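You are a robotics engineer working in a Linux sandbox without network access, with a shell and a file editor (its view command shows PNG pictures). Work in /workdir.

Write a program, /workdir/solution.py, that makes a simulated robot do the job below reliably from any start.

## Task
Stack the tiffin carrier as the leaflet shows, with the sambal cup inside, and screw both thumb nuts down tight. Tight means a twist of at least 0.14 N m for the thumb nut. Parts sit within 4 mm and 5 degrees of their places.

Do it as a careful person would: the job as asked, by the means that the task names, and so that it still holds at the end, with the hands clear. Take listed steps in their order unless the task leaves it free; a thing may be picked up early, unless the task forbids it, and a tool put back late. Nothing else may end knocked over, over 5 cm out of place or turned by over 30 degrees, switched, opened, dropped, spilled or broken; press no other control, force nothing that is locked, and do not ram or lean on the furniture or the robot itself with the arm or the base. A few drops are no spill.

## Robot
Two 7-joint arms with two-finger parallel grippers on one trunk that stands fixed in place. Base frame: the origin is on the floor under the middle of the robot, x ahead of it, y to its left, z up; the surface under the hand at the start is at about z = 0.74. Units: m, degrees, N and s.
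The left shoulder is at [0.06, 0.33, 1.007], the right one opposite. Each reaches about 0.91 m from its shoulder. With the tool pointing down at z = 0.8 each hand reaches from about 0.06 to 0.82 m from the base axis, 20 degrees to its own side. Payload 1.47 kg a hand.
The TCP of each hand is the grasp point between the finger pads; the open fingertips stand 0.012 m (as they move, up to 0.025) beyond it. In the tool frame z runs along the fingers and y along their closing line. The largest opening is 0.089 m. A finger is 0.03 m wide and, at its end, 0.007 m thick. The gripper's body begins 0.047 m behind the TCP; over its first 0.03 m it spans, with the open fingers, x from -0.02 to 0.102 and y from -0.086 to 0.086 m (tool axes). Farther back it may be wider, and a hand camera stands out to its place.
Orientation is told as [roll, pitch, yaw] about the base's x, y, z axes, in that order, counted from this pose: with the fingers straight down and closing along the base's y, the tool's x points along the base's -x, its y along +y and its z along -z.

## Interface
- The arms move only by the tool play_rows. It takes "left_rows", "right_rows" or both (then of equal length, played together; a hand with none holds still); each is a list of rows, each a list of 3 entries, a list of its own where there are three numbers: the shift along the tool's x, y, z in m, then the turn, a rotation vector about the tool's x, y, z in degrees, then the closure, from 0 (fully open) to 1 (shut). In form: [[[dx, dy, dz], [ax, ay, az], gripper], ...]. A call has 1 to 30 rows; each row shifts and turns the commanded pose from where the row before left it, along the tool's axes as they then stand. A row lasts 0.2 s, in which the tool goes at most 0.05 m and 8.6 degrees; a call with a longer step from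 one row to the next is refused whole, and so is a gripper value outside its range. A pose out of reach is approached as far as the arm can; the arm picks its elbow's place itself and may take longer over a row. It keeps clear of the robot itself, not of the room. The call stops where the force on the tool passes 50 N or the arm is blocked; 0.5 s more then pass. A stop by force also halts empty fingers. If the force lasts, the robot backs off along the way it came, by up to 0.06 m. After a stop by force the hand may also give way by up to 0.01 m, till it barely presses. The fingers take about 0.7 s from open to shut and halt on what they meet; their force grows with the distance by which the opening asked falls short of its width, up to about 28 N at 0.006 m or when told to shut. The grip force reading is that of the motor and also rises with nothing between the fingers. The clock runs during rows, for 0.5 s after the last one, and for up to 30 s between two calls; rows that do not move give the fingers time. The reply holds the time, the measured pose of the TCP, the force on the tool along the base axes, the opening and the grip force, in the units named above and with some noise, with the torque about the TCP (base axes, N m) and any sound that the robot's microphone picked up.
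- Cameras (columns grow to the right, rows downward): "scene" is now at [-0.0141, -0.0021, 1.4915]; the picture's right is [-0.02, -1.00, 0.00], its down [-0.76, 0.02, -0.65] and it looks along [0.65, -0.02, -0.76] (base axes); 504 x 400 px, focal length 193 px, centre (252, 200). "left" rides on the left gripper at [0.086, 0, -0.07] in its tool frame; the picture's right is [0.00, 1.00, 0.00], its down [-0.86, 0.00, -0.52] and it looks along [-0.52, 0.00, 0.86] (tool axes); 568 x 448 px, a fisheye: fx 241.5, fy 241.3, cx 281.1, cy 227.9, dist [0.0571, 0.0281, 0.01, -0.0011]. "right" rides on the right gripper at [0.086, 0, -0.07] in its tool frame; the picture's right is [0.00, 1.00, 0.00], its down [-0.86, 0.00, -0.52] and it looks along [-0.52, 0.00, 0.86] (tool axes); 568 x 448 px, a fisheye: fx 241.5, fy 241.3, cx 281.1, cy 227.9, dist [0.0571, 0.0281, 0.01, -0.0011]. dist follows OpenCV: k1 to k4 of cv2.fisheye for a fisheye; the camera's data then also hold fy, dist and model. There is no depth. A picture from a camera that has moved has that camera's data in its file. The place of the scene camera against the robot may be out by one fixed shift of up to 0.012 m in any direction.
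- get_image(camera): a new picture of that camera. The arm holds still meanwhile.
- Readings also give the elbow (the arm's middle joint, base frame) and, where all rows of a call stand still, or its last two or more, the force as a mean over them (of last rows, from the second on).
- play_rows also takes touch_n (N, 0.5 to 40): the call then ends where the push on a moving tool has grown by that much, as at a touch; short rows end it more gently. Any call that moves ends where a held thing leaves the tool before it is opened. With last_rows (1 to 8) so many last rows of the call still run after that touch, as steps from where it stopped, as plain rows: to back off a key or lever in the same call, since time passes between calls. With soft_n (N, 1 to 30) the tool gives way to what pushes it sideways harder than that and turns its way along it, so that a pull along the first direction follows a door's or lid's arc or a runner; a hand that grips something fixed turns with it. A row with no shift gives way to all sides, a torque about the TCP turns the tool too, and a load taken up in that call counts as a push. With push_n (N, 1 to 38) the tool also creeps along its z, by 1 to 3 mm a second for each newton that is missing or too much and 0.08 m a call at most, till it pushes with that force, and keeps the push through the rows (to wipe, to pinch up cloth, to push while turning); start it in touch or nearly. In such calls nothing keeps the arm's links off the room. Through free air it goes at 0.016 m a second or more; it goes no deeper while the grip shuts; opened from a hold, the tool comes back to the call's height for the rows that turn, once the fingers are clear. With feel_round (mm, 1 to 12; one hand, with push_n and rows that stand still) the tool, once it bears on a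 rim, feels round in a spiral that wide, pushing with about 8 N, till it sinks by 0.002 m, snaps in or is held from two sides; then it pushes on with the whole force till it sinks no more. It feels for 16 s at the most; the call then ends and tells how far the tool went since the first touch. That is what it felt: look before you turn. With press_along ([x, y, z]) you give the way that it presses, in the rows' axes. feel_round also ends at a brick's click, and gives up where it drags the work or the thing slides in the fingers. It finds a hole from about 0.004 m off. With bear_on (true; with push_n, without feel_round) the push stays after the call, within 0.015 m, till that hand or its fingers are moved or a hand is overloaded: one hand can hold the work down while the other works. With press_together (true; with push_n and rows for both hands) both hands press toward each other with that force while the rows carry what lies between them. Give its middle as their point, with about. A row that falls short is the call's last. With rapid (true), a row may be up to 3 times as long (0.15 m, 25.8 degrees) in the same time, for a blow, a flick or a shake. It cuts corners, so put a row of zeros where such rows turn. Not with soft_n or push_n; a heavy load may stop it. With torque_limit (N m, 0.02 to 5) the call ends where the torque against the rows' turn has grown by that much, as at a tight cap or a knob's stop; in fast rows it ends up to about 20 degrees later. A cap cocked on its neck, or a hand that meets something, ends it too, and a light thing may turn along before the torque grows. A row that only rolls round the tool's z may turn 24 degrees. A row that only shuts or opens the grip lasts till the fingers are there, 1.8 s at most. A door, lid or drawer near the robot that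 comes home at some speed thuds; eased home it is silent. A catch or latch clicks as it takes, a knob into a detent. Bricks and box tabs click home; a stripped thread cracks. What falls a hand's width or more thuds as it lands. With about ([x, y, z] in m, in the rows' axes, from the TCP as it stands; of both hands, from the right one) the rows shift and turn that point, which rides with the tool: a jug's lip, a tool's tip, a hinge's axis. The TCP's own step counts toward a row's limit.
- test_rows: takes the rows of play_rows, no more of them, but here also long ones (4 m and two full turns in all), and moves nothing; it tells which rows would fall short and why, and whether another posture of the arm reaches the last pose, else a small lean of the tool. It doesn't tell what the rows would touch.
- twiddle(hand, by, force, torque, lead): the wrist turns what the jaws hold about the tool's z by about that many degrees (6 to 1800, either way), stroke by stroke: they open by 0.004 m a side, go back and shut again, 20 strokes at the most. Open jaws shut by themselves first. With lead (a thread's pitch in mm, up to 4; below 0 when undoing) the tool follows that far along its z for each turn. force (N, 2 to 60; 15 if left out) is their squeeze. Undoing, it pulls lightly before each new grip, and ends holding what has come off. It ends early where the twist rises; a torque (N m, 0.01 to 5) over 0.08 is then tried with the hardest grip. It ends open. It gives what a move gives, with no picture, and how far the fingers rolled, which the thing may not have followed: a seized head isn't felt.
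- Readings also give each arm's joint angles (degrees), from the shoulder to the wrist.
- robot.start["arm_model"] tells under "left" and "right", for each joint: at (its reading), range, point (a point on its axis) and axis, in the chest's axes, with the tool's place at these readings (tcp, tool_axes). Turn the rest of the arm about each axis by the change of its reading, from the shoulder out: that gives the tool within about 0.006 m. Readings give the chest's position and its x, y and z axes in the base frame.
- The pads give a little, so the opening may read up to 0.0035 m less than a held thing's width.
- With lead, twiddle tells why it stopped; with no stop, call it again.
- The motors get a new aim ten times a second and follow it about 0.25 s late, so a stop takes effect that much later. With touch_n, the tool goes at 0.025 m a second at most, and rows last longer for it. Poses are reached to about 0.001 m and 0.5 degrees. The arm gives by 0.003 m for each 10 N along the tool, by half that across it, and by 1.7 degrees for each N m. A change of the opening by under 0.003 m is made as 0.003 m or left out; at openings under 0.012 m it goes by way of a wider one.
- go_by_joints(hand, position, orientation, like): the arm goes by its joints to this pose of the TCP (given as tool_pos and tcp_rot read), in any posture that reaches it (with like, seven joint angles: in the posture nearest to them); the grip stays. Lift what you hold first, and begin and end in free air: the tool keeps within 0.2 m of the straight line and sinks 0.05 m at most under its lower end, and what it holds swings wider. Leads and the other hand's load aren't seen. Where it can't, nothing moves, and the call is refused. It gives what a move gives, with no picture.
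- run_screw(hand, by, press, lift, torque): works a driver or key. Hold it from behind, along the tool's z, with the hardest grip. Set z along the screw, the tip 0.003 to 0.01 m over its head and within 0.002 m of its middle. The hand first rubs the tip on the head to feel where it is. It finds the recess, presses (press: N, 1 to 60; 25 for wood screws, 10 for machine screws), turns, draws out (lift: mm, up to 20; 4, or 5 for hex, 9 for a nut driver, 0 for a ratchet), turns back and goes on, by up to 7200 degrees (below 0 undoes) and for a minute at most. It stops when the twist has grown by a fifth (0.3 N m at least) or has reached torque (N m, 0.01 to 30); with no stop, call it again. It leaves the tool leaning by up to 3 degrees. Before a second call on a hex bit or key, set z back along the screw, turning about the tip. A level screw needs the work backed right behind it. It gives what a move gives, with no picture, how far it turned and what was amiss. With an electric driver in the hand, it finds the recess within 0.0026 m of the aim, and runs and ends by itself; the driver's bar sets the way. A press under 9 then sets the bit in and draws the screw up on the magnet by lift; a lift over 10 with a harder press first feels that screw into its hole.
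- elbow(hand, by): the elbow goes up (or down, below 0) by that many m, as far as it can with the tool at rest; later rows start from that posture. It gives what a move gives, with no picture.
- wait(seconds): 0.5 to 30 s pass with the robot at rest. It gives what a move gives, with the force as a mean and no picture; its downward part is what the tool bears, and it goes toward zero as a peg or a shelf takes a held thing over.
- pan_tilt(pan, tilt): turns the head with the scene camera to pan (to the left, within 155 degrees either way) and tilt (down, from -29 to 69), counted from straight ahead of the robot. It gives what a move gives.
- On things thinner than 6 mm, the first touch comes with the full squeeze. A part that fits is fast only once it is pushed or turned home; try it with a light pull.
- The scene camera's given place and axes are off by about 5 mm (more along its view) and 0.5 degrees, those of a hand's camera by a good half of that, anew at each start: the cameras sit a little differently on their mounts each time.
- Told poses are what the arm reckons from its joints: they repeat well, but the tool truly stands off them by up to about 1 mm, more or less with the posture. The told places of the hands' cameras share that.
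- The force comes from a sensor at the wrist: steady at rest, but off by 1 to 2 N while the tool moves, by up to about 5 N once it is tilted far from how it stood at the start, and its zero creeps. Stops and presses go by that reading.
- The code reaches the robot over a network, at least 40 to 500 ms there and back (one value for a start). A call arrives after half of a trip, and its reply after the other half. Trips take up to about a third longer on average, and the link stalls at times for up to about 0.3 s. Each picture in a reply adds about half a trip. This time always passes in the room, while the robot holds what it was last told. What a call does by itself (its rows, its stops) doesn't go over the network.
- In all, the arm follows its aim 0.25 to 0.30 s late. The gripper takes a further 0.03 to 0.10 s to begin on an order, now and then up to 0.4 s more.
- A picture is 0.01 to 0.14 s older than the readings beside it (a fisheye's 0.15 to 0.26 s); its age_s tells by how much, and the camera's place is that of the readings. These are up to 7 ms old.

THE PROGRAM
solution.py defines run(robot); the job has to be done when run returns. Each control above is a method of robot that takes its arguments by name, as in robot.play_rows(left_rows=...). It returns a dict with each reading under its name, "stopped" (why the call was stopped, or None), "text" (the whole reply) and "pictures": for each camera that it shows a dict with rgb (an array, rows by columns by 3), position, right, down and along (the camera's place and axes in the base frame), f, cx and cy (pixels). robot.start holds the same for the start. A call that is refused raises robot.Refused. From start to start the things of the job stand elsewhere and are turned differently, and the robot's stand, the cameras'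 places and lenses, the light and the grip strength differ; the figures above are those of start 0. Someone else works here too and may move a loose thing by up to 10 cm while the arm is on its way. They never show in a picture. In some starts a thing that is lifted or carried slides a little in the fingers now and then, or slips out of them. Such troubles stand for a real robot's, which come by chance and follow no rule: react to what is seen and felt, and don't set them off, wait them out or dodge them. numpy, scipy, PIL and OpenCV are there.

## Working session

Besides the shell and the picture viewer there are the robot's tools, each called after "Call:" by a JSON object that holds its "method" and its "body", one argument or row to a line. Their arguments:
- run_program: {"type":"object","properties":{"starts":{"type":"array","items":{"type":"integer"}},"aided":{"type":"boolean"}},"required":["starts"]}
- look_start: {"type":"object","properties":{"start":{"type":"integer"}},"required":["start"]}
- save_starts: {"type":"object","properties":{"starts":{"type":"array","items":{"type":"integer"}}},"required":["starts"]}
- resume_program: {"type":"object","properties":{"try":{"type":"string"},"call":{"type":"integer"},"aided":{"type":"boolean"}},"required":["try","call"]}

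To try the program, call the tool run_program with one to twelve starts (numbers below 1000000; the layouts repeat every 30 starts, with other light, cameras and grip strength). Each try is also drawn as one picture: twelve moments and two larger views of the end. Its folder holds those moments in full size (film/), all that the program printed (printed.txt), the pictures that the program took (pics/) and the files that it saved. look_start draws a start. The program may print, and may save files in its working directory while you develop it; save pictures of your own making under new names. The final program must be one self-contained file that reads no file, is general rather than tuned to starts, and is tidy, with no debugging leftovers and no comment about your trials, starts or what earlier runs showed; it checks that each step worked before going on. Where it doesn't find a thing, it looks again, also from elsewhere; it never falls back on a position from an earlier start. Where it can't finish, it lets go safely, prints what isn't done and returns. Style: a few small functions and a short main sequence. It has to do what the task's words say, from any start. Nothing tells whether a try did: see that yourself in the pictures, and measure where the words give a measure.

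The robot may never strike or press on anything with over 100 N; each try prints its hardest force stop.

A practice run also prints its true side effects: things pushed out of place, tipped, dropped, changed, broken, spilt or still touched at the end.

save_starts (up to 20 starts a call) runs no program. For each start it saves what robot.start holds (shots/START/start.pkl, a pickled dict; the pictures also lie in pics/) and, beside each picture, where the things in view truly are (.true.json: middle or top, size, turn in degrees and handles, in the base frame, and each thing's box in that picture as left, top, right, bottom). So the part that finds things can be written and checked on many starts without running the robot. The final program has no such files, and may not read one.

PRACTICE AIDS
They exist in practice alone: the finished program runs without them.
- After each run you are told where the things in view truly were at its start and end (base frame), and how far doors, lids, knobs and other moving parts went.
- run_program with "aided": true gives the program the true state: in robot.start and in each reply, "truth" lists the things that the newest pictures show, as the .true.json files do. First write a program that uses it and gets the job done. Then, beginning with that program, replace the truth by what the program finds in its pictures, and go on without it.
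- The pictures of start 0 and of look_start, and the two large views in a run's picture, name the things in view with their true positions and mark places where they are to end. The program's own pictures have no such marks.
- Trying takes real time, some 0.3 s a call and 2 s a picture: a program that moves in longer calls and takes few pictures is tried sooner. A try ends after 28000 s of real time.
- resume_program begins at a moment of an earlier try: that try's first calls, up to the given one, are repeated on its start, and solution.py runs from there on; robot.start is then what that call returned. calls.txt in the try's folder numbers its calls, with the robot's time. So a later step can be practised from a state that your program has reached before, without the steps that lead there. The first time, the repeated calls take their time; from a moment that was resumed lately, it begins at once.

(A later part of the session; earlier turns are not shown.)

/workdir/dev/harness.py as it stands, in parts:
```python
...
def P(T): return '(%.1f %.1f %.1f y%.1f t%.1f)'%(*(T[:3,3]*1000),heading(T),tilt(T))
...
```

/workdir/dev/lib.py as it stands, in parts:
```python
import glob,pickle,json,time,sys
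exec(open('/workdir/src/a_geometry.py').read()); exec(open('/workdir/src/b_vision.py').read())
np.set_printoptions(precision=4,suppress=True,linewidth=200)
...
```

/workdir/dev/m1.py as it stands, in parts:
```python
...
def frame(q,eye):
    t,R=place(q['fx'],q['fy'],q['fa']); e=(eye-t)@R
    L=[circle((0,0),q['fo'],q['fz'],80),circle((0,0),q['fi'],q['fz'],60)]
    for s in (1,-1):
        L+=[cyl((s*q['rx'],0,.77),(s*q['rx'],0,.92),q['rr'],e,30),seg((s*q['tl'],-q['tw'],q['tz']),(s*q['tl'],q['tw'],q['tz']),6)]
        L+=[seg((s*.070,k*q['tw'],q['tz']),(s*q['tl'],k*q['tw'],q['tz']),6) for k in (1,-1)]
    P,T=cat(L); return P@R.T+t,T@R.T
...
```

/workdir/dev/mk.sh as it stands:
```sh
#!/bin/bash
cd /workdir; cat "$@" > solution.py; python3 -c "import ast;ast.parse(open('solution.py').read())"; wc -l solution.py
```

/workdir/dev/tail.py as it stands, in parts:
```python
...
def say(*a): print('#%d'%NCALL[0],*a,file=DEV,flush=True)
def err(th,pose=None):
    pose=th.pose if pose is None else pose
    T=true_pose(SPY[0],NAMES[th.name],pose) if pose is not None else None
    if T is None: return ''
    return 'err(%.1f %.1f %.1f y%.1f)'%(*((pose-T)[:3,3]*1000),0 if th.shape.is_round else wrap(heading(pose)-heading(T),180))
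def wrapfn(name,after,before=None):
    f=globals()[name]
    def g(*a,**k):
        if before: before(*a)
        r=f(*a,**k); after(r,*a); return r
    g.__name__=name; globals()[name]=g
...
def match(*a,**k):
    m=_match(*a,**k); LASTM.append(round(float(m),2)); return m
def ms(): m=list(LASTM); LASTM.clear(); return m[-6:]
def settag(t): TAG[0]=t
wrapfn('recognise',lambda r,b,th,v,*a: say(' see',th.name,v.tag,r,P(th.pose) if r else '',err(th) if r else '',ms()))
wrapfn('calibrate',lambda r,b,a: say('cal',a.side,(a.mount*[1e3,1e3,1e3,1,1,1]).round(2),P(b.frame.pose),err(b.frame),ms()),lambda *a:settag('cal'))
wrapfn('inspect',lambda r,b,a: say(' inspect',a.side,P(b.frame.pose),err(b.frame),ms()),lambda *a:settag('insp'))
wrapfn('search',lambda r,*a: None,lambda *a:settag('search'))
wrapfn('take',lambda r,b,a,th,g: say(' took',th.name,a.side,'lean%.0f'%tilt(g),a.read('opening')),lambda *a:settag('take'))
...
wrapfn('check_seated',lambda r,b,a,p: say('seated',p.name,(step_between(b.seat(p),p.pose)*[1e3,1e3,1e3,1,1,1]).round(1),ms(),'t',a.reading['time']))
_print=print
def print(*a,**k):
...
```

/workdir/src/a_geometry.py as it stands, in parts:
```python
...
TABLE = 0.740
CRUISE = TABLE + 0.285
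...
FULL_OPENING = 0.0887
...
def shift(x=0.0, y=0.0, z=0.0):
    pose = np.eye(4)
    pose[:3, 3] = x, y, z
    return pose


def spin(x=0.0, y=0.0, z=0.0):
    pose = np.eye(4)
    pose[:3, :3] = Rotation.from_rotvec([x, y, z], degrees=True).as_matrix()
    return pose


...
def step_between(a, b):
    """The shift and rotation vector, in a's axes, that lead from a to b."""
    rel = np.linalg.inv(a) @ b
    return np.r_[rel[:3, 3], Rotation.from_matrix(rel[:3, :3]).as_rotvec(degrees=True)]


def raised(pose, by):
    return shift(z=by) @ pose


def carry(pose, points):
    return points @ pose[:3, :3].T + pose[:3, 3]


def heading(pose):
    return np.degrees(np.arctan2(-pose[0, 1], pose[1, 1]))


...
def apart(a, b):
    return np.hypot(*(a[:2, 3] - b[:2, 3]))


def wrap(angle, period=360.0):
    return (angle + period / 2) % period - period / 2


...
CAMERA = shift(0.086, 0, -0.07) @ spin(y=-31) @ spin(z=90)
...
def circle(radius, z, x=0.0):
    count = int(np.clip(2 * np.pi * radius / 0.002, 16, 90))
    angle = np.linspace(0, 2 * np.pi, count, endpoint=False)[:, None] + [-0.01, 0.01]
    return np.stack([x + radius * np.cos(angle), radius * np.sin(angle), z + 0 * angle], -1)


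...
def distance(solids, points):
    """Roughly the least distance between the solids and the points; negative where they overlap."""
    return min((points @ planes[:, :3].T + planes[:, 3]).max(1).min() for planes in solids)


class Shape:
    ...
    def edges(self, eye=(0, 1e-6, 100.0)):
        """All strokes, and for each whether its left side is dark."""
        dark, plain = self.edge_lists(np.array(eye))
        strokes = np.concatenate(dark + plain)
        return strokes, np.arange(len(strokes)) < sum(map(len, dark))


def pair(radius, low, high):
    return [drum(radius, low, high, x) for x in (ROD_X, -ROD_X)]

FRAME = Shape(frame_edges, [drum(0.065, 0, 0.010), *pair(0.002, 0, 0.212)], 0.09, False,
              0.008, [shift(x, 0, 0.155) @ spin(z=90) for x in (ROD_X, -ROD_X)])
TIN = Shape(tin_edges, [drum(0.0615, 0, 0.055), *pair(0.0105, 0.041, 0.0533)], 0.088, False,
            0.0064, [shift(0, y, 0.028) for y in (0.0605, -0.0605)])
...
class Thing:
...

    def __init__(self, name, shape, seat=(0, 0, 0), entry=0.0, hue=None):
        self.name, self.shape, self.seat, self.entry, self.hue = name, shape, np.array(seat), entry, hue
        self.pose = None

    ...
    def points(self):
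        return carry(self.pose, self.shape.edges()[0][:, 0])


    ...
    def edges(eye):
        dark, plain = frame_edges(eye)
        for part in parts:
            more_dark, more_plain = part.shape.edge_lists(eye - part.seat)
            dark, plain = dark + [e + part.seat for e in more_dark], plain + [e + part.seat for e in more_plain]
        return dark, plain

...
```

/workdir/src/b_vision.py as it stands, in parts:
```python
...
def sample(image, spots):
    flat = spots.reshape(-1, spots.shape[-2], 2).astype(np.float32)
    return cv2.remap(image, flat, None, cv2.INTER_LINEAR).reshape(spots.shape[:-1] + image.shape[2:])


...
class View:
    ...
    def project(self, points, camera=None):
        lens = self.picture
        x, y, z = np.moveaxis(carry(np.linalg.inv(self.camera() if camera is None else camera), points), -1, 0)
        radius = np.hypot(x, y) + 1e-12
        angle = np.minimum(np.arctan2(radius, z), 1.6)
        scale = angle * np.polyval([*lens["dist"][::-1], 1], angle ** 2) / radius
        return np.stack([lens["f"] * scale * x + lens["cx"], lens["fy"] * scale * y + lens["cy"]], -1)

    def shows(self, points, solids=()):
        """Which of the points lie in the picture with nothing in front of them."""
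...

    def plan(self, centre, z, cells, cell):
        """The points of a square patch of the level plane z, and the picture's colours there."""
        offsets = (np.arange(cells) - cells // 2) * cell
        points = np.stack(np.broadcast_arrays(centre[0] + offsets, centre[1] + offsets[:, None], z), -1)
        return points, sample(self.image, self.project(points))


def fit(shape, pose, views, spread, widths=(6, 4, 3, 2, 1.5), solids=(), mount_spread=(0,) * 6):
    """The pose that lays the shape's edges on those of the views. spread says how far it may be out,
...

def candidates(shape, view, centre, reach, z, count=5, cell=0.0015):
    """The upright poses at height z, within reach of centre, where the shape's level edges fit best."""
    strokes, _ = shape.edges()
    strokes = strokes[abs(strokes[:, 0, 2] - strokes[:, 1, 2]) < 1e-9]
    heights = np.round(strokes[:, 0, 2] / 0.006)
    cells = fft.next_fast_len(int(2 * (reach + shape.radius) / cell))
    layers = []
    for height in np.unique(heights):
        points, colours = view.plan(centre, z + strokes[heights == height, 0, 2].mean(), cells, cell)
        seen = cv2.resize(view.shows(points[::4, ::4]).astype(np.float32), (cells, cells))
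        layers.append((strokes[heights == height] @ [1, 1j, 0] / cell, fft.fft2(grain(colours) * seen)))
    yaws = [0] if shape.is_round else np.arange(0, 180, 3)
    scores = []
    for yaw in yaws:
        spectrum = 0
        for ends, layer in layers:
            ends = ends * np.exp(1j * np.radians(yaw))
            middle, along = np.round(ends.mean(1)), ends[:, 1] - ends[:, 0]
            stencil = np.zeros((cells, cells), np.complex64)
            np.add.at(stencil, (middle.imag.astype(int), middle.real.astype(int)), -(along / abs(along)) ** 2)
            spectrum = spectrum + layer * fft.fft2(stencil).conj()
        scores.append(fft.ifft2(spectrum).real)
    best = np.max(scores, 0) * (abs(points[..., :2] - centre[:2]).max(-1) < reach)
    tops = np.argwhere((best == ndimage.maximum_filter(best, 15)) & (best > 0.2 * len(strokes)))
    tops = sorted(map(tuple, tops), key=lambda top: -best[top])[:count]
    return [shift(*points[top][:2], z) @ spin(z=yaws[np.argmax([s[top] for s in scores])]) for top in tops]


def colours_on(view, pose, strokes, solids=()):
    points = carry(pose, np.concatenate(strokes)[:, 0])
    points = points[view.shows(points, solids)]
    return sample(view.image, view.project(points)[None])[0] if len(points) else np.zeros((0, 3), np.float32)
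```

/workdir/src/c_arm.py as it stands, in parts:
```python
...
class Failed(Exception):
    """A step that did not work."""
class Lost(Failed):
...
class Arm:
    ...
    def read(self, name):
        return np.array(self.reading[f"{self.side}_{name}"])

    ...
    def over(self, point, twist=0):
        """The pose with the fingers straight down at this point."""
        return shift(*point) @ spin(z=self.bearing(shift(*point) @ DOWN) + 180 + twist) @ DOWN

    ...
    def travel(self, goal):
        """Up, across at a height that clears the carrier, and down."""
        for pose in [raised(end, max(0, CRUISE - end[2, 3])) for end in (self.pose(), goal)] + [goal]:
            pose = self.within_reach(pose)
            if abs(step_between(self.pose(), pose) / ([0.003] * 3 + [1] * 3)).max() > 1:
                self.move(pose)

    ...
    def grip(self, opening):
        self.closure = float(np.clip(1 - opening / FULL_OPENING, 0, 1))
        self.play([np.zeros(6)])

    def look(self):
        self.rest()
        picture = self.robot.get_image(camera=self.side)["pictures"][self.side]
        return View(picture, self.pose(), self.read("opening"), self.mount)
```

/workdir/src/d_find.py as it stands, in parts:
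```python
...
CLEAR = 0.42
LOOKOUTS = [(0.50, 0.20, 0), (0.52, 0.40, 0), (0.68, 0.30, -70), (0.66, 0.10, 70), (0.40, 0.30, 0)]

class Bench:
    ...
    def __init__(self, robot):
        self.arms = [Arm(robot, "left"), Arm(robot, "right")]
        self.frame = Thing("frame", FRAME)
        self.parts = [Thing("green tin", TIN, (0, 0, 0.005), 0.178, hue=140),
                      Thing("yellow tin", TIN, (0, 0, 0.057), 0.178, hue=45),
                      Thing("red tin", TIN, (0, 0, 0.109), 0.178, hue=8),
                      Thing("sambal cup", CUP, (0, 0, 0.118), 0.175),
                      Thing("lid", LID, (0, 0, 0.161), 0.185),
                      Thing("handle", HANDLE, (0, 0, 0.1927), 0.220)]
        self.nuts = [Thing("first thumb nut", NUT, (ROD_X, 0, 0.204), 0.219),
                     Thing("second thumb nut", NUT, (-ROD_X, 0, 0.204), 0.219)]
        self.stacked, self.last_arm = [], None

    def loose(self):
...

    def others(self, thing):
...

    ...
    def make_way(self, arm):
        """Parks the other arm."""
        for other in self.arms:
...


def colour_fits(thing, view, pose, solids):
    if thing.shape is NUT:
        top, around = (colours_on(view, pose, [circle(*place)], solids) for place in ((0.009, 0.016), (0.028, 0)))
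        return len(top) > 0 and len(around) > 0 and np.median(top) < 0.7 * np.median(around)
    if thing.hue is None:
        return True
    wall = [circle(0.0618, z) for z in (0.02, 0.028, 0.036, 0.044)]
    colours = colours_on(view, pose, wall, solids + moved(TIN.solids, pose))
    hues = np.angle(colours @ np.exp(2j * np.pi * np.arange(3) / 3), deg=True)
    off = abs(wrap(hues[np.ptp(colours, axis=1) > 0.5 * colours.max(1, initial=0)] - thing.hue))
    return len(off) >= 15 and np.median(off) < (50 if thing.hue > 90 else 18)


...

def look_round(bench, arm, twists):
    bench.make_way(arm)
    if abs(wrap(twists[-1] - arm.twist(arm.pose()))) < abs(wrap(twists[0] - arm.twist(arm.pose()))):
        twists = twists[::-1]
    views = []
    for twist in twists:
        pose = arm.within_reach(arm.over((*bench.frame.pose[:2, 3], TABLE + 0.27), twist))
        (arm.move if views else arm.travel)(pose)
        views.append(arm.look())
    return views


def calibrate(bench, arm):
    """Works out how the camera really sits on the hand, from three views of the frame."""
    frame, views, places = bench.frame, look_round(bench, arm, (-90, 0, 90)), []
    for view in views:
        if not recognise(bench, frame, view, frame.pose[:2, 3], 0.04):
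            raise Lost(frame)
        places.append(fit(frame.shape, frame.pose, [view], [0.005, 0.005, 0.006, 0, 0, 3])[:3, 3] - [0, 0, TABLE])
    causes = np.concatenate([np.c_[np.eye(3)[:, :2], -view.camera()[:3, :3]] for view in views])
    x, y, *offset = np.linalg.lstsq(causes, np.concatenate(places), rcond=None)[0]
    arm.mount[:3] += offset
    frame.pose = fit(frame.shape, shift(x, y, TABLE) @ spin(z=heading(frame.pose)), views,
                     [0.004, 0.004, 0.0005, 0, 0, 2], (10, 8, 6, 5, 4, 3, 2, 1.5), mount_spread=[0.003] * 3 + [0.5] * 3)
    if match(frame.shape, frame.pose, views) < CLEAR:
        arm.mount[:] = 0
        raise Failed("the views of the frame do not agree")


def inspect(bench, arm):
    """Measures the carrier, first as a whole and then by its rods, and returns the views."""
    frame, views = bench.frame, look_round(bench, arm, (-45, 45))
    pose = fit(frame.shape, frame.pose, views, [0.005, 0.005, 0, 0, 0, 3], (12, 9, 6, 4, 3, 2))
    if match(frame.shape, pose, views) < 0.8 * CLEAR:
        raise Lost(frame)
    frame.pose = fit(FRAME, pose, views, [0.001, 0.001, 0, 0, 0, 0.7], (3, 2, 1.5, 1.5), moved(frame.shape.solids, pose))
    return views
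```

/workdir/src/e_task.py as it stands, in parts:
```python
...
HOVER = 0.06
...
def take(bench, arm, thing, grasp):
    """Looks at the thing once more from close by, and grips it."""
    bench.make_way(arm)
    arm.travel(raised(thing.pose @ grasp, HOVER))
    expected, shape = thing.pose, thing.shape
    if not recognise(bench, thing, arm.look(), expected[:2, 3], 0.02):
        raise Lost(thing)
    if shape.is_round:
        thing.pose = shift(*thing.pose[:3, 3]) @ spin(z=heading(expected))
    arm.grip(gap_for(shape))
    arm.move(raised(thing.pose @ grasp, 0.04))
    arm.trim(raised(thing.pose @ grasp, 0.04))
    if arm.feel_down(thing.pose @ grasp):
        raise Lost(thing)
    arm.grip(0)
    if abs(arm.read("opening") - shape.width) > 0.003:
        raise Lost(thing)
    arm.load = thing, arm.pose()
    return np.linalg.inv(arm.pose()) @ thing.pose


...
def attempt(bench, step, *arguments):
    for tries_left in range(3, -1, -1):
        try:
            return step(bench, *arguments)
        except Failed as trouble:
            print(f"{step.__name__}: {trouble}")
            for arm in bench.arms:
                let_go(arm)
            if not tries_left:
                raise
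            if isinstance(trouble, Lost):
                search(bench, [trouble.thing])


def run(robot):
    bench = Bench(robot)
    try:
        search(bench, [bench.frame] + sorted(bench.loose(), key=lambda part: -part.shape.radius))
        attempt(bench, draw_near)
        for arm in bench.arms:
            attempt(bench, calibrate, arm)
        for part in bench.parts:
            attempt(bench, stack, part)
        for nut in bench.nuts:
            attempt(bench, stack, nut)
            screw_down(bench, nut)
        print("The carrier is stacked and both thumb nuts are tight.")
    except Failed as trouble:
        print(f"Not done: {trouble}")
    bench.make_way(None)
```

```bash
cd /workdir && python3 - <<'EOF'
s=open('src/d_find.py').read()
a=s.index('def colour_fits'); b=s.index('def look_round')
new='''def sightings(shape, view, centre, reach, solids=(), count=3):
    """The scores and poses of what looks like the shape, standing on the table within reach of centre."""
    spread = [0.004, 0.004, 0.002, 0, 0, 0 if shape.is_round else 3]
    for pose in candidates(shape, view, np.array(centre), reach, TABLE + 0.003 * (shape.holds is not FRAME.holds), count):
        pose = fit(shape, pose, [view], spread, solids=solids)
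        yield match(shape, pose, [view], solids), pose


def recognise(bench, thing, view, reach=0.02):
    """Corrects the thing's pose from the view; it has to show clearly near where it was."""
    solids = [planes for other in bench.others(thing) for planes in other.solids()]
    score, pose = max(sightings(thing.shape, view, thing.pose[:2, 3], reach, solids), key=lambda seen: seen[0], default=(0, None))
    if score < CLEAR:
        raise Lost(thing)
    turn = 0 if thing.shape.is_round else wrap(heading(pose) - heading(thing.pose), 180)
    thing.pose = shift(*pose[:3, 3]) @ spin(z=heading(thing.pose) + turn)


def wall_hue(bench, tin, views):
    """The hue of a tin's wall, in which the most colourful spots count most."""
    wall = np.concatenate([circle(0.0618, z)[:, 0] for z in (0.02, 0.028, 0.036, 0.044)])
    solids = [planes for thing in bench.others(None) for planes in thing.solids()]
    colours = np.concatenate([view.colours(carry(tin.pose, wall), solids) for view in views])
    tints = colours @ np.exp(2j * np.pi * np.arange(3) / 3) / (colours.max(1) + 1)
    return np.angle((tints * abs(tints) ** 2).sum(), deg=True)


def allot(bench, things, seen):
    """Gives the clearest sightings to the things, the large ones first, so that no two overlap."""
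    for thing in things:
        thing.pose = None
    for score, shape, pose in sorted(seen, key=lambda entry: (entry[1].radius > 0.05, entry[0]), reverse=True):
        thing = next((thing for thing in things if thing.shape is shape and thing.pose is None), None)
        if thing and score > CLEAR:
            thing.pose = pose
            if any(thing.overlaps(other) for other in bench.others(thing)):
                thing.pose = None


def search(bench, with_frame=True):
    """Looks down with both hands, from one place after another, until all loose things are found."""
    things, views, seen = [bench.frame] * with_frame + bench.loose(), [], []
    for _ in LOOKOUTS:
        x, y = next(bench.lookouts)
        for arm in bench.arms:
            bench.make_way(arm)
            arm.travel(arm.over((x, y * arm.sign, TABLE + 0.4)) @ spin(y=31) @ shift(*-CAMERA[:3, 3]))
            arm.grip(FULL_OPENING)
            views.append(arm.look())
            for shape in {thing.shape for thing in things}:
                for score, pose in sightings(shape, views[-1], (0.62, 0.2 * arm.sign), 0.33, count=7):
                    in_view = views[-1].shows(carry(pose, shape.points())).mean()
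                    seen.append((score * min(1, in_view / 0.8), shape, pose))
        allot(bench, things, seen)
        if all(thing.pose is not None for thing in things):
            tins = [thing for thing in things if thing.shape is TIN]
            greenest_first = sorted(tins, key=lambda tin: -wall_hue(bench, tin, views))
            for tin, pose in zip(tins, [tin.pose for tin in greenest_first]):
                tin.pose = pose
            return
    raise Failed("cannot find the " + ", ".join(thing.name for thing in things if thing.pose is None))


'''
s=s[:a]+new+s[b:]
s=s.replace('LOOKOUTS = [(0.50, 0.20, 0), (0.52, 0.40, 0), (0.68, 0.30, -70), (0.66, 0.10, 70), (0.40, 0.30, 0)]','LOOKOUTS = [(0.54, 0.20), (0.62, 0.10), (0.44, 0.28), (0.62, 0.27)]')
s=s.replace(', hue=140','').replace(', hue=45','').replace(', hue=8','')
s=s.replace('self.stacked, self.last_arm = [], None','self.stacked, self.last_arm, self.lookouts = [], None, itertools.cycle(LOOKOUTS)')
s=s.replace('''        if not recognise(bench, frame, view, frame.pose[:2, 3], 0.04):
            raise Lost(frame)
''','''        recognise(bench, frame, view, 0.04)
''')
open('src/d_find.py','w').write(s)

s=open('src/a_geometry.py').read()
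s=s.replace('''entry=0.0, hue=None):
        self.name, self.shape, self.seat, self.entry, self.hue = name, shape, np.array(seat), entry, hue''','''entry=0.0):
        self.name, self.shape, self.seat, self.entry = name, shape, np.array(seat), entry''')
s=s.replace('''        return carry(self.pose, self.shape.edges()[0][:, 0])
''','''        return carry(self.pose, self.shape.points())

    def overlaps(self, other):
        gap = min(distance(self.solids(), other.points()), distance(other.solids(), self.points()))
        return gap < -0.005 or apart(self.pose, other.pose) < 0.02
''')
s=s.replace('''        return strokes, np.arange(len(strokes)) < sum(map(len, dark))
''','''        return strokes, np.arange(len(strokes)) < sum(map(len, dark))

    def points(self):
        return self.edges()[0][:, 0]
''')
open('src/a_geometry.py','w').write(s)

s=open('src/b_vision.py').read()
s=s[:s.index('\n\ndef colours_on')]
s=s.replace('''    def plan(self''','''    def colours(self, points, solids):
        return sample(self.image, self.project(points)[None])[0, self.shows(points, solids)]

    def plan(self''')
s=s.replace('z, count=5, cell','z, count, cell')
open('src/b_vision.py','w').write(s)

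s=open('src/e_task.py').read()
s=s.replace('''    arm.travel(raised(thing.pose @ grasp, HOVER))
    expected, shape = thing.pose, thing.shape
    if not recognise(bench, thing, arm.look(), expected[:2, 3], 0.02):
        raise Lost(thing)
    if shape.is_round:
        thing.pose = shift(*thing.pose[:3, 3]) @ spin(z=heading(expected))
''','''    planned, shape = thing.pose, thing.shape
    for height in (max(HOVER, CRUISE - (planned @ grasp)[2, 3]), HOVER):
        (arm.move if height == HOVER else arm.travel)(raised(thing.pose @ grasp, height))
        recognise(bench, thing, arm.look())
        if abs(step_between(planned, thing.pose)[5]) > 10:
            raise Failed(f"the {thing.name} stands turned from how it was seen")
''')
s=s.replace("search(bench, [trouble.thing])","search(bench, trouble.thing is bench.frame)")
s=s.replace("search(bench, [bench.frame] + sorted(bench.loose(), key=lambda part: -part.shape.radius))","search(bench)")
open('src/e_task.py','w').write(s)

s=open('dev/tail.py').read()
s=s.replace("""say(' see',th.name,v.tag,r,P(th.pose) if r else '',err(th) if r else '',ms()))""","""say(' see',th.name,v.tag,P(th.pose),err(th),ms()))""")
s=s.replace("wrapfn('search',lambda r,*a: None,","wrapfn('search',lambda r,b,*a: [say(' found',th.name,P(th.pose),err(th)) for th in b.others(None)]+ms(),")
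s+="\n"
s=s.replace("_print=print","wrapfn('wall_hue',lambda r,b,t,v: say(' hue %.0f'%r,P(t.pose)))\n_print=print")
open('dev/tail.py','w').write(s)
EOF
grep -n "height" src/e_task.py | head; dev/mk.sh src/*.py dev/harness.py dev/tail.py
```

```text
43:    for height in (max(HOVER, CRUISE - (planned @ grasp)[2, 3]), HOVER):
44:        (arm.move if height == HOVER else arm.travel)(raised(thing.pose @ grasp, height))
973 solution.py
```

```bash
cd /workdir && python3 - <<'EOF'
s=open('src/d_find.py').read()
s=s.replace("TABLE + 0.003 * (shape.holds is not FRAME.holds), count)","TABLE + 0.002, count)")
s=s.replace("""    pose = fit(frame.shape, frame.pose, views, [0.005, 0.005, 0, 0, 0, 3], (12, 9, 6, 4, 3, 2))
""","""    pose = raised(frame.pose, TABLE - frame.pose[2, 3])
    pose = fit(frame.shape, pose, views, [0.005, 0.005, 0, 0, 0, 3], (12, 9, 6, 4, 3, 2))
""")
open('src/d_find.py','w').write(s)
EOF
dev/mk.sh src/*.py dev/harness.py dev/tail.py
```

```text
974 solution.py
```

Call:
{"method": "run_program", "body": {
  "starts": [1,21,6],
  "aided": true
}}

```text
start 1: the program crashed; ended at 534 s after 349 calls; force stops 0; side effects: none; picture: runs/012_start1/film.png
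truly, at the start (base frame, m): carrier frame middle [0.586, -0.065, 0.847], turned 20.0 degrees; green tiffin tin middle [0.634, -0.421, 0.773], turned 4.0 degrees; yellow tiffin tin middle [0.605, 0.286, 0.773], turned 0.0 degrees; red tiffin tin middle [0.605, 0.136, 0.773], turned 0.0 degrees; sambal cup middle [0.485, 0.212, 0.761], turned 180.0 degrees; tiffin lid middle [0.648, -0.276, 0.76], turned -176.0 degrees; carrying handle middle [0.503, -0.343, 0.769], turned -86.0 degrees; thumb nut middle [0.475, 0.297, 0.752], turned 180.0 degrees; thumb nut middle [0.475, 0.127, 0.752], turned 180.0 degrees; beige tray middle [0.57, 0.212, 0.747], turned -90.0 degrees; cream tray middle [0.599, -0.355, 0.747], turned -86.0 degrees
truly, at the end (base frame, m): carrier frame middle [0.569, -0.047, 0.847], turned 48.0 degrees; green tiffin tin middle [0.57, -0.047, 0.774], turned 48.0 degrees; yellow tiffin tin middle [0.57, -0.048, 0.826], turned 48.0 degrees; red tiffin tin middle [0.568, -0.048, 0.878], turned 48.0 degrees; tiffin lid middle [0.568, -0.046, 0.917], turned -158.0 degrees; carrying handle middle [0.569, -0.047, 0.958], turned 48.0 degrees; thumb nut middle [0.475, 0.297, 0.752], turned 180.0 degrees; thumb nut middle [0.621, 0.011, 0.95], turned -132.0 degrees; beige tray middle [0.57, 0.212, 0.747], turned -90.0 degrees; tiffin leaflet middle [0.878, 0.259, 0.873], turned -72.0 degrees; cream tray middle [0.599, -0.355, 0.747], turned -86.0 degrees
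truly, parts that move: hall door lever turns from 0 (shut) to 40 (open) degrees: -0 at the start, -0 to -0 on the way, -0 at the end
Traceback (most recent call last):
  File "solution.py", line 971, in run
    try: _run(SPY[0])
         ~~~~^^^^^^^^
  File "solution.py", line 894, in run
    screw_down(bench, nut)
    ~~~~~~~~~~^^^^^^^^^^^^
  File "solution.py", line 813, in screw_down
    arm.trim(shift(*arm.pose()[:2, 3] - start[:2, 3], -PITCH * min(turns, 6)) @ start)
    ~~~~~~~~^^^^^^^^^^^^^^^^^^^^^^^^^^^^^^^^^^^^^^^^^^^^^^^^^^^^^^^^^^^^^^^^^^^^^^^^^^
  File "solution.py", line 511, in trim
    self.play([np.r_[way @ now[:3, :3], turn @ now[:3, :3]]])
    ~~~~~~~~~^^^^^^^^^^^^^^^^^^^^^^^^^^^^^^^^^^^^^^^^^^^^^^^^
  File "solution.py", line 468, in play
    self.reading = self.robot.play_rows(**{f"{self.side}_rows": rows[first:first + 30]}, **options)
                   ~~~~~~~~~~~~~~~~~~~~^^^^^^^^^^^^^^^^^^^^^^^^^^^^^^^^^^^^^^^^^^^^^^^^^^^^^^^^^^^^
  File "solution.py", line 909, in call
    try: r=getattr(s._r,n)(**k)
           ~~~~~~~~~~~~~~~^^^^^
Refused: row 1 steps farther than a row can; nothing moved

start 21: the program crashed; ended at 422 s after 251 calls; force stops 0; side effects: none; picture: runs/012_start21/film.png
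truly, at the start (base frame, m): carrier frame middle [0.757, -0.014, 0.847], turned 131.0 degrees; green tiffin tin middle [0.76, -0.368, 0.773], turned 0.0 degrees; yellow tiffin tin middle [0.76, 0.348, 0.773], turned -3.0 degrees; red tiffin tin middle [0.752, 0.198, 0.773], turned -3.0 degrees; sambal cup middle [0.636, 0.279, 0.761], turned 177.0 degrees; tiffin lid middle [0.755, -0.228, 0.76], turned -91.0 degrees; carrying handle middle [0.635, -0.28, 0.769], turned -90.0 degrees; thumb nut middle [0.63, 0.365, 0.752], turned 177.0 degrees; thumb nut middle [0.602, 0.148, 0.752], turned 79.0 degrees
truly, at the end (base frame, m): carrier frame middle [0.635, 0.009, 0.847], turned 63.0 degrees; green tiffin tin middle [0.637, 0.009, 0.774], turned 63.0 degrees; yellow tiffin tin middle [0.637, 0.009, 0.826], turned 63.0 degrees; red tiffin tin middle [0.636, 0.009, 0.878], turned 63.0 degrees; sambal cup middle [0.636, 0.009, 0.874], turned 90.0 degrees; tiffin lid middle [0.755, -0.228, 0.76], turned -91.0 degrees; carrying handle middle [0.635, -0.28, 0.769], turned -90.0 degrees; thumb nut middle [0.63, 0.365, 0.752], turned 177.0 degrees; thumb nut middle [0.602, 0.148, 0.752], turned 79.0 degrees; hall door lever middle [0.239, 0.622, 1.021], turned to -0.0 degrees (shut 0.0, open 40.0)
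truly, parts that move: hall door lever turns from 0 (shut) to 40 (open) degrees: -0 at the start, -0 to -0 on the way, -0 at the end
calibrate: the frame is not where it was seen
stack: stopped in row 12 (left hand): the arm was blocked; the commanded pose is now the measured one
stack: stopped in row 2 (left hand): the arm was blocked (forearm on something outside); the commanded pose is now the measured one
stack: stopped in row 2 (left hand): the arm was blocked (forearm on something outside); the commanded pose is now the measured one
stack: stopped in row 2 (left hand): the arm was blocked (forearm on something outside); the commanded pose is now the measured one
Not done: stopped in row 2 (left hand): the arm was blocked (forearm on something outside); the commanded pose is now the measured one
Traceback (most recent call last):
  File "solution.py", line 971, in run
    try: _run(SPY[0])
         ~~~~^^^^^^^^
  File "solution.py", line 898, in run
    bench.make_way(None)
    ~~~~~~~~~~~~~~^^^^^^
  File "solution.py", line 560, in make_way
    other.travel(other.over((0.36, 0.36 * other.sign, CRUISE + 0.025), -60 * other.sign))
    ~~~~~~~~~~~~^^^^^^^^^^^^^^^^^^^^^^^^^^^^^^^^^^^^^^^^^^^^^^^^^^^^^^^^^^^^^^^^^^^^^^^^^
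  File "solution.py", line 495, in travel
    self.move(pose)
    ~~~~~~~~~^^^^^^
  File "solution.py", line 488, in move
    raise Failed(self.reading["stopped"])
<run_path>.Failed: stopped in row 1 (left hand): the arm was blocked (forearm on something outside); the commanded pose is now the measured one

start 6: the program crashed; ended at 92 s after 49 calls; force stops 0; side effects: none; picture: runs/012_start6/film.png
truly, at the start (base frame, m): carrier frame middle [0.645, -0.113, 0.847], turned -139.0 degrees; green tiffin tin middle [0.71, -0.468, 0.773], turned 0.0 degrees; yellow tiffin tin middle [0.715, 0.245, 0.773], turned 0.0 degrees; red tiffin tin middle [0.715, 0.095, 0.773], turned 0.0 degrees; sambal cup middle [0.595, 0.17, 0.761], turned 180.0 degrees; tiffin lid middle [0.735, -0.325, 0.76], turned 180.0 degrees; carrying handle middle [0.585, -0.38, 0.769], turned -90.0 degrees; thumb nut middle [0.555, 0.337, 0.748], turned -103.0 degrees; thumb nut middle [0.585, 0.085, 0.752], turned 180.0 degrees
truly, at the end (base frame, m): carrier frame middle [0.588, -0.078, 0.847], turned -129.0 degrees; green tiffin tin middle [0.71, -0.468, 0.773], turned 0.0 degrees; yellow tiffin tin middle [0.715, 0.245, 0.773], turned 0.0 degrees; red tiffin tin middle [0.715, 0.095, 0.773], turned 0.0 degrees; sambal cup middle [0.595, 0.17, 0.761], turned 180.0 degrees; tiffin lid middle [0.735, -0.325, 0.76], turned 180.0 degrees; carrying handle middle [0.585, -0.38, 0.769], turned -90.0 degrees; thumb nut middle [0.555, 0.337, 0.748], turned -103.0 degrees; thumb nut middle [0.585, 0.085, 0.752], turned 180.0 degrees; cream tray middle [0.68, -0.4, 0.747], turned -90.0 degrees
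calibrate: stopped in row 13 (left hand): the arm was blocked; the commanded pose is now the measured one
calibrate: stopped in row 3 (left hand): the arm was blocked; the commanded pose is now the measured one
calibrate: stopped in row 2 (left hand): the arm was blocked; the commanded pose is now the measured one
calibrate: stopped in row 2 (left hand): the arm was blocked; the commanded pose is now the measured one
Not done: stopped in row 2 (left hand): the arm was blocked; the commanded pose is now the measured one
Traceback (most recent call last):
  File "solution.py", line 971, in run
    try: _run(SPY[0])
         ~~~~^^^^^^^^
  File "solution.py", line 898, in run
    bench.make_way(None)
    ~~~~~~~~~~~~~~^^^^^^
  File "solution.py", line 560, in make_way
    other.travel(other.over((0.36, 0.36 * other.sign, CRUISE + 0.025), -60 * other.sign))
    ~~~~~~~~~~~~^^^^^^^^^^^^^^^^^^^^^^^^^^^^^^^^^^^^^^^^^^^^^^^^^^^^^^^^^^^^^^^^^^^^^^^^^
  File "solution.py", line 495, in travel
    self.move(pose)
    ~~~~~~~~~^^^^^^
  File "solution.py", line 488, in move
    raise Failed(self.reading["stopped"])
<run_path>.Failed: stopped in row 1 (left hand): the arm was blocked (forearm on something outside); the commanded pose is now the measured one
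```

```bash
cd /workdir; cat runs/012_start1/dev.txt | cut -c1-170 | head -150
```

```text
#11  hue 47 (607.1 285.9 750.5 y-0.2 t0.0)
#11  hue 108 (631.7 -420.0 744.5 y4.6 t0.0)
#11  hue 24 (607.2 135.4 747.9 y-0.3 t0.0)
#11  found frame (587.1 -65.9 747.0 y19.8 t0.0) err(1.1 -0.9 7.0 y-0.2)
#11  found green tin (631.7 -420.0 744.5 y4.6 t0.0) err(-2.3 1.0 0.5 y0.6)
#11  found yellow tin (607.1 285.9 750.5 y-0.2 t0.0) err(2.1 -0.1 6.5 y-0.2)
#11  found red tin (607.2 135.4 747.9 y-0.3 t0.0) err(2.2 -0.6 3.9 y-0.3)
#11  found sambal cup (486.6 211.5 743.3 y-0.0 t0.0) err(1.6 -0.5 -0.7 y0.0)
#11  found lid (645.3 -275.9 744.4 y-0.0 t0.0) err(-2.7 0.1 0.4 y0.0)
#11  found handle (499.7 -344.1 741.2 y94.5 t0.0) err(-3.3 -1.1 -2.8 y0.5)
#11  found first thumb nut (475.1 124.5 742.3 y-0.0 t0.0) err(0.1 -2.5 -1.7 y0.0)
#11  found second thumb nut (475.6 298.5 741.4 y-0.0 t0.0) err(0.6 1.5 -2.6 y0.0)
#16  see frame 2take (587.3 -70.7 746.2 y19.7 t0.0) err(1.3 -5.7 6.2 y-0.3) [0.57]
#19  see frame 3take (586.6 -70.6 746.4 y20.1 t0.0) err(0.6 -5.6 6.4 y0.1) [0.62]
#25  took frame left lean0 0.008
#45  see frame 4cal (570.0 -45.8 744.4 y48.5 t0.0) err(3.0 3.2 4.4 y-0.5) [0.74]
#45  see frame 5cal (571.1 -52.4 745.5 y48.9 t0.0) err(4.1 -3.4 5.5 y-0.1) [0.56, -0.0]
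#45  see frame 6cal (564.2 -53.1 745.3 y48.5 t0.0) err(-2.8 -4.1 5.3 y-0.5) [0.65, -0.03]
#45 cal left [-1.21  0.57  7.64 -0.12  0.22  0.09] (567.0 -49.5 740.0 y48.5 t0.0) err(0.0 -0.5 0.0 y-0.5) [0.65]
#57  see frame 7cal (567.6 -51.1 742.3 y49.1 t0.0) err(0.6 -2.1 2.3 y0.1) [0.74]
#57  see frame 8cal (565.1 -49.8 741.7 y48.7 t0.0) err(-1.9 -0.8 1.7 y-0.3) [0.62]
#57  see frame 9cal (567.2 -47.0 741.8 y49.0 t0.0) err(0.2 2.0 1.8 y0.0) [0.57]
#57 cal right [-0.3  -2.84  0.66 -0.02  0.15  0.14] (567.4 -49.2 740.0 y48.6 t0.0) err(0.4 -0.2 -0.0 y-0.4) [0.64]
#65  inspect right (567.1 -49.4 740.0 y48.6 t0.0) err(0.1 -0.4 0.0 y-0.4) [0.63]
#69  see green tin 12take (633.9 -420.9 742.0 y4.3 t0.0) err(-0.1 0.1 -2.0 y0.3) [0.8]
#72  see green tin 13take (633.7 -420.8 743.3 y4.3 t0.0) err(-0.3 0.2 -0.7 y0.3) [0.79]
#77  took green tin right lean0 0.0065
#80  inhand 14hand [-0.9  1.4  0.5  0.1  0.  -0.1] err(-0.8 -0.1 0.4 y0.2) [0.73]
#85  inhand 15hand [-0.1  0.3  0.1  0.2  0.1 -0.1] err(-1.0 -0.5 0.3 y0.5) [0.76]
#89  lower True [ 1.8 -0.7 -0.7  0.   0.  -0.2] [-0.9  0.5  0. ]
#100  inspect right (568.3 -48.6 740.0 y47.7 t0.0) err(0.3 -0.6 0.0 y-0.3) [0.57]
#100 seated green tin [ 0.7 -0.2 -0.6  0.2  0.   0.5] [0.62] t 159.6
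#109  inspect left (567.6 -48.9 740.0 y47.9 t0.0) err(-0.4 -0.9 0.0 y-0.1) [0.52]
#113  see yellow tin 20take (605.7 286.6 742.7 y-0.5 t0.0) err(0.7 0.6 -1.3 y-0.5) [0.62]
#116  see yellow tin 21take (606.0 286.5 742.8 y-0.1 t0.0) err(1.0 0.5 -1.2 y-0.1) [0.74]
#121  took yellow tin left lean0 0.0065
#124  inhand 22hand [ 0.2  1.1 -0.3  0.   0.3  0.4] err(0.4 -0.3 -0.6 y0.3) [0.65]
#129  inhand 23hand [-0.2  0.2  0.   0.3  0.2 -0.1] err(0.1 0.3 -0.0 y-0.0) [0.77]
#132  lower True [ 1.  -1.1 -1.   0.1 -0.1  0.2] [-0.2  0.  -1.6]
#143  inspect left (567.4 -48.8 740.0 y47.8 t0.0) err(-0.6 -0.8 0.0 y-0.2) [0.53]
#143 seated yellow tin [ 0.5 -0.7 -1.6  0.6 -0.   0.3] [0.6] t 222.6
#147  see red tin 26take (605.5 136.6 743.4 y-0.2 t0.0) err(0.5 0.6 -0.6 y-0.2) [0.66]
#150  see red tin 27take (605.4 136.5 742.6 y-0.2 t0.0) err(0.4 0.5 -1.4 y-0.2) [0.76]
#156  took red tin left lean0 0.0065
#159  inhand 28hand [ 0.1  0.6 -0.4  0.2  0.3  0.2] err(0.5 -0.8 -0.7 y0.1) [0.58]
#164  inhand 29hand [-0.2  0.2  0.   0.3  0.2 -0.1] err(-0.0 0.1 0.2 y0.1) [0.7]
#167  lower True [-0.1 -0.6 -1.2  0.   0.2 -0.1] [-0.2  0.3 -1.6]
#178  inspect left (567.6 -48.6 740.0 y47.9 t0.0) err(-0.4 -0.6 0.0 y-0.1) [0.46]
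#178 seated red tin [-0.6  0.  -2.2  0.6 -0.  -0.1] [0.63] t 267.6
#182  see sambal cup 32take (484.9 211.5 742.1 y-0.0 t0.0) err(-0.1 -0.5 -1.9 y0.0) [0.61, 0.29]
#185  see sambal cup 33take (485.5 211.4 743.0 y-0.0 t0.0) err(0.5 -0.6 -1.0 y0.0) [0.82]
#191  took sambal cup left lean0 0.0517
#194  inhand 34hand [ 0.4  0.8 -0.6  0.3 -0.   0. ] err(0.5 0.3 -1.6 y0.0) [0.73]
#199  inhand 35hand [-0.3  0.3 -0.2  0.2  0.3 -0. ] err(-0.4 -0.3 -1.8 y0.0) [0.71]
#203  lower True [-0.  -0.8 -2.9 -0.1  0.   0.2] [-0.3 -0.4  0.1]
#214  inspect left (567.9 -48.3 740.0 y47.8 t0.0) err(-0.1 -0.3 0.0 y-0.2) [0.44]
#214 seated sambal cup [-1.   0.3 -2.9  1.1  0.9 -0. ] [0.76] t 314.2
#223  inspect right (567.2 -48.5 740.0 y48.0 t0.0) err(-0.8 -0.5 0.0 y-0.0) [0.62]
#227  see lid 40take (647.6 -276.8 743.2 y-0.0 t0.0) err(-0.4 -0.8 -0.8 y0.0) [0.69]
#230  see lid 41take (647.4 -276.4 742.8 y-0.0 t0.0) err(-0.6 -0.4 -1.2 y0.0) [0.75]
#235  took lid right lean0 0.0496
#238  inhand 42hand [-0.  -0.6  0.3 -0.2  0.   0. ] err(-1.2 -0.2 -0.7 y0.0) [0.54]
#243  inhand 43hand [-0.   0.   0.   0.1  0.2 -0. ] err(-0.9 0.3 -0.3 y0.0) [0.47]
#246  lower True [ 0.3  0.9 -1.  -0.   0.1 -0.1] [-0.1 -0.2  0.2]
#257  inspect right (567.5 -48.6 740.0 y47.7 t0.0) err(-0.5 -0.6 0.0 y-0.3) [0.46]
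#257 seated lid [ 0.7  0.5 -0.8  0.   0.2 -0. ] [0.56] t 372.0
#261  see handle 46take (502.3 -342.7 742.4 y94.1 t0.0) err(-0.7 0.3 -1.6 y0.1) [0.72, 0.48, 0.44]
#264  see handle 47take (502.6 -342.0 742.4 y94.3 t0.0) err(-0.4 1.0 -1.6 y0.3) [0.83, 0.25]
#270  took handle right lean0 0.0168
#273  inhand 48hand [ 1.1  0.1  2.1 -0.1 -1.6  0.1] err(-0.4 0.6 0.8 y0.4) [0.8]
#278  inhand 49hand [-0.3 -0.  -2.3  0.1  1.8 -0. ] err(0.3 -0.4 1.6 y-0.3) [0.72]
#282  lower True [-0.5  0.3 -1.7  0.2  0.  -0.1] [0.1 0.1 0.3]
#293  inspect right (567.6 -48.8 740.0 y47.8 t0.0) err(-0.4 -0.8 0.0 y-0.2) [0.49]
#293 seated handle [ 1.   0.1 -0.2  0.   0.1 -0.2] [0.62] t 419.6
#302  inspect left (568.1 -48.5 740.0 y47.9 t0.0) err(0.1 -0.5 0.0 y-0.1) [0.43]
#306  see first thumb nut 54take (474.1 126.5 741.3 y-0.0 t0.0) err(-0.9 -0.5 -2.7 y0.0) [0.71]
#309  see first thumb nut 55take (475.1 126.6 742.0 y-0.0 t0.0) err(0.1 -0.4 -2.0 y0.0) [0.92]
#315  took first thumb nut left lean0 0.0281
#318  inhand 56hand [ 1.2  0.3  0.6 -0.2 -1.6 -0. ] err(1.1 -0.8 -0.6 y0.0) [0.82]
#323  inhand 57hand [ 0.6 -0.2  0.4 -0.2 -1.4 -0. ] err(1.1 0.3 -0.4 y0.0) [0.68]
#326  lower True [ 1.1  0.7 -1.4 -0.1  0.1 -0. ] [-0.6  0.2  0.2]
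#337  inspect left (568.4 -48.3 740.0 y47.9 t0.0) err(0.4 -0.3 0.0 y-0.1) [0.39]
#337 seated first thumb nut [-0.3  0.6 -2.4 -1.2  0.9 -0. ] [0.76] t 475.8
#349 Traceback (most recent call last):
  File "solution.py", line 971, in run
    try: _run(SPY[0])
         ~~~~^^^^^^^^
  File "solution.py", line 894, in run
    screw_down(bench, nut)
    ~~~~~~~~~~^^^^^^^^^^^^
  File "solution.py", line 813, in screw_down
    arm.trim(shift(*arm.pose()[:2, 3] - start[:2, 3], -PITCH * min(turns, 6)) @ start)
    ~~~~~~~~^^^^^^^^^^^^^^^^^^^^^^^^^^^^^^^^^^^^^^^^^^^^^^^^^^^^^^^^^^^^^^^^^^^^^^^^^^
  File "solution.py", line 511, in trim
    self.play([np.r_[way @ now[:3, :3], turn @ now[:3, :3]]])
    ~~~~~~~~~^^^^^^^^^^^^^^^^^^^^^^^^^^^^^^^^^^^^^^^^^^^^^^^^
  File "solution.py", line 468, in play
    self.reading = self.robot.play_rows(**{f"{self.side}_rows": rows[first:first + 30]}, **options)
                   ~~~~~~~~~~~~~~~~~~~~^^^^^^^^^^^^^^^^^^^^^^^^^^^^^^^^^^^^^^^^^^^^^^^^^^^^^^^^^^^^
  File "solution.py", line 909, in call
    try: r=getattr(s._r,n)(**k)
           ~~~~~~~~~~~~~~~^^^^^
           ~~~~~~~~~~~~^^
Refused: row 1 steps farther than a row can; nothing moved
```

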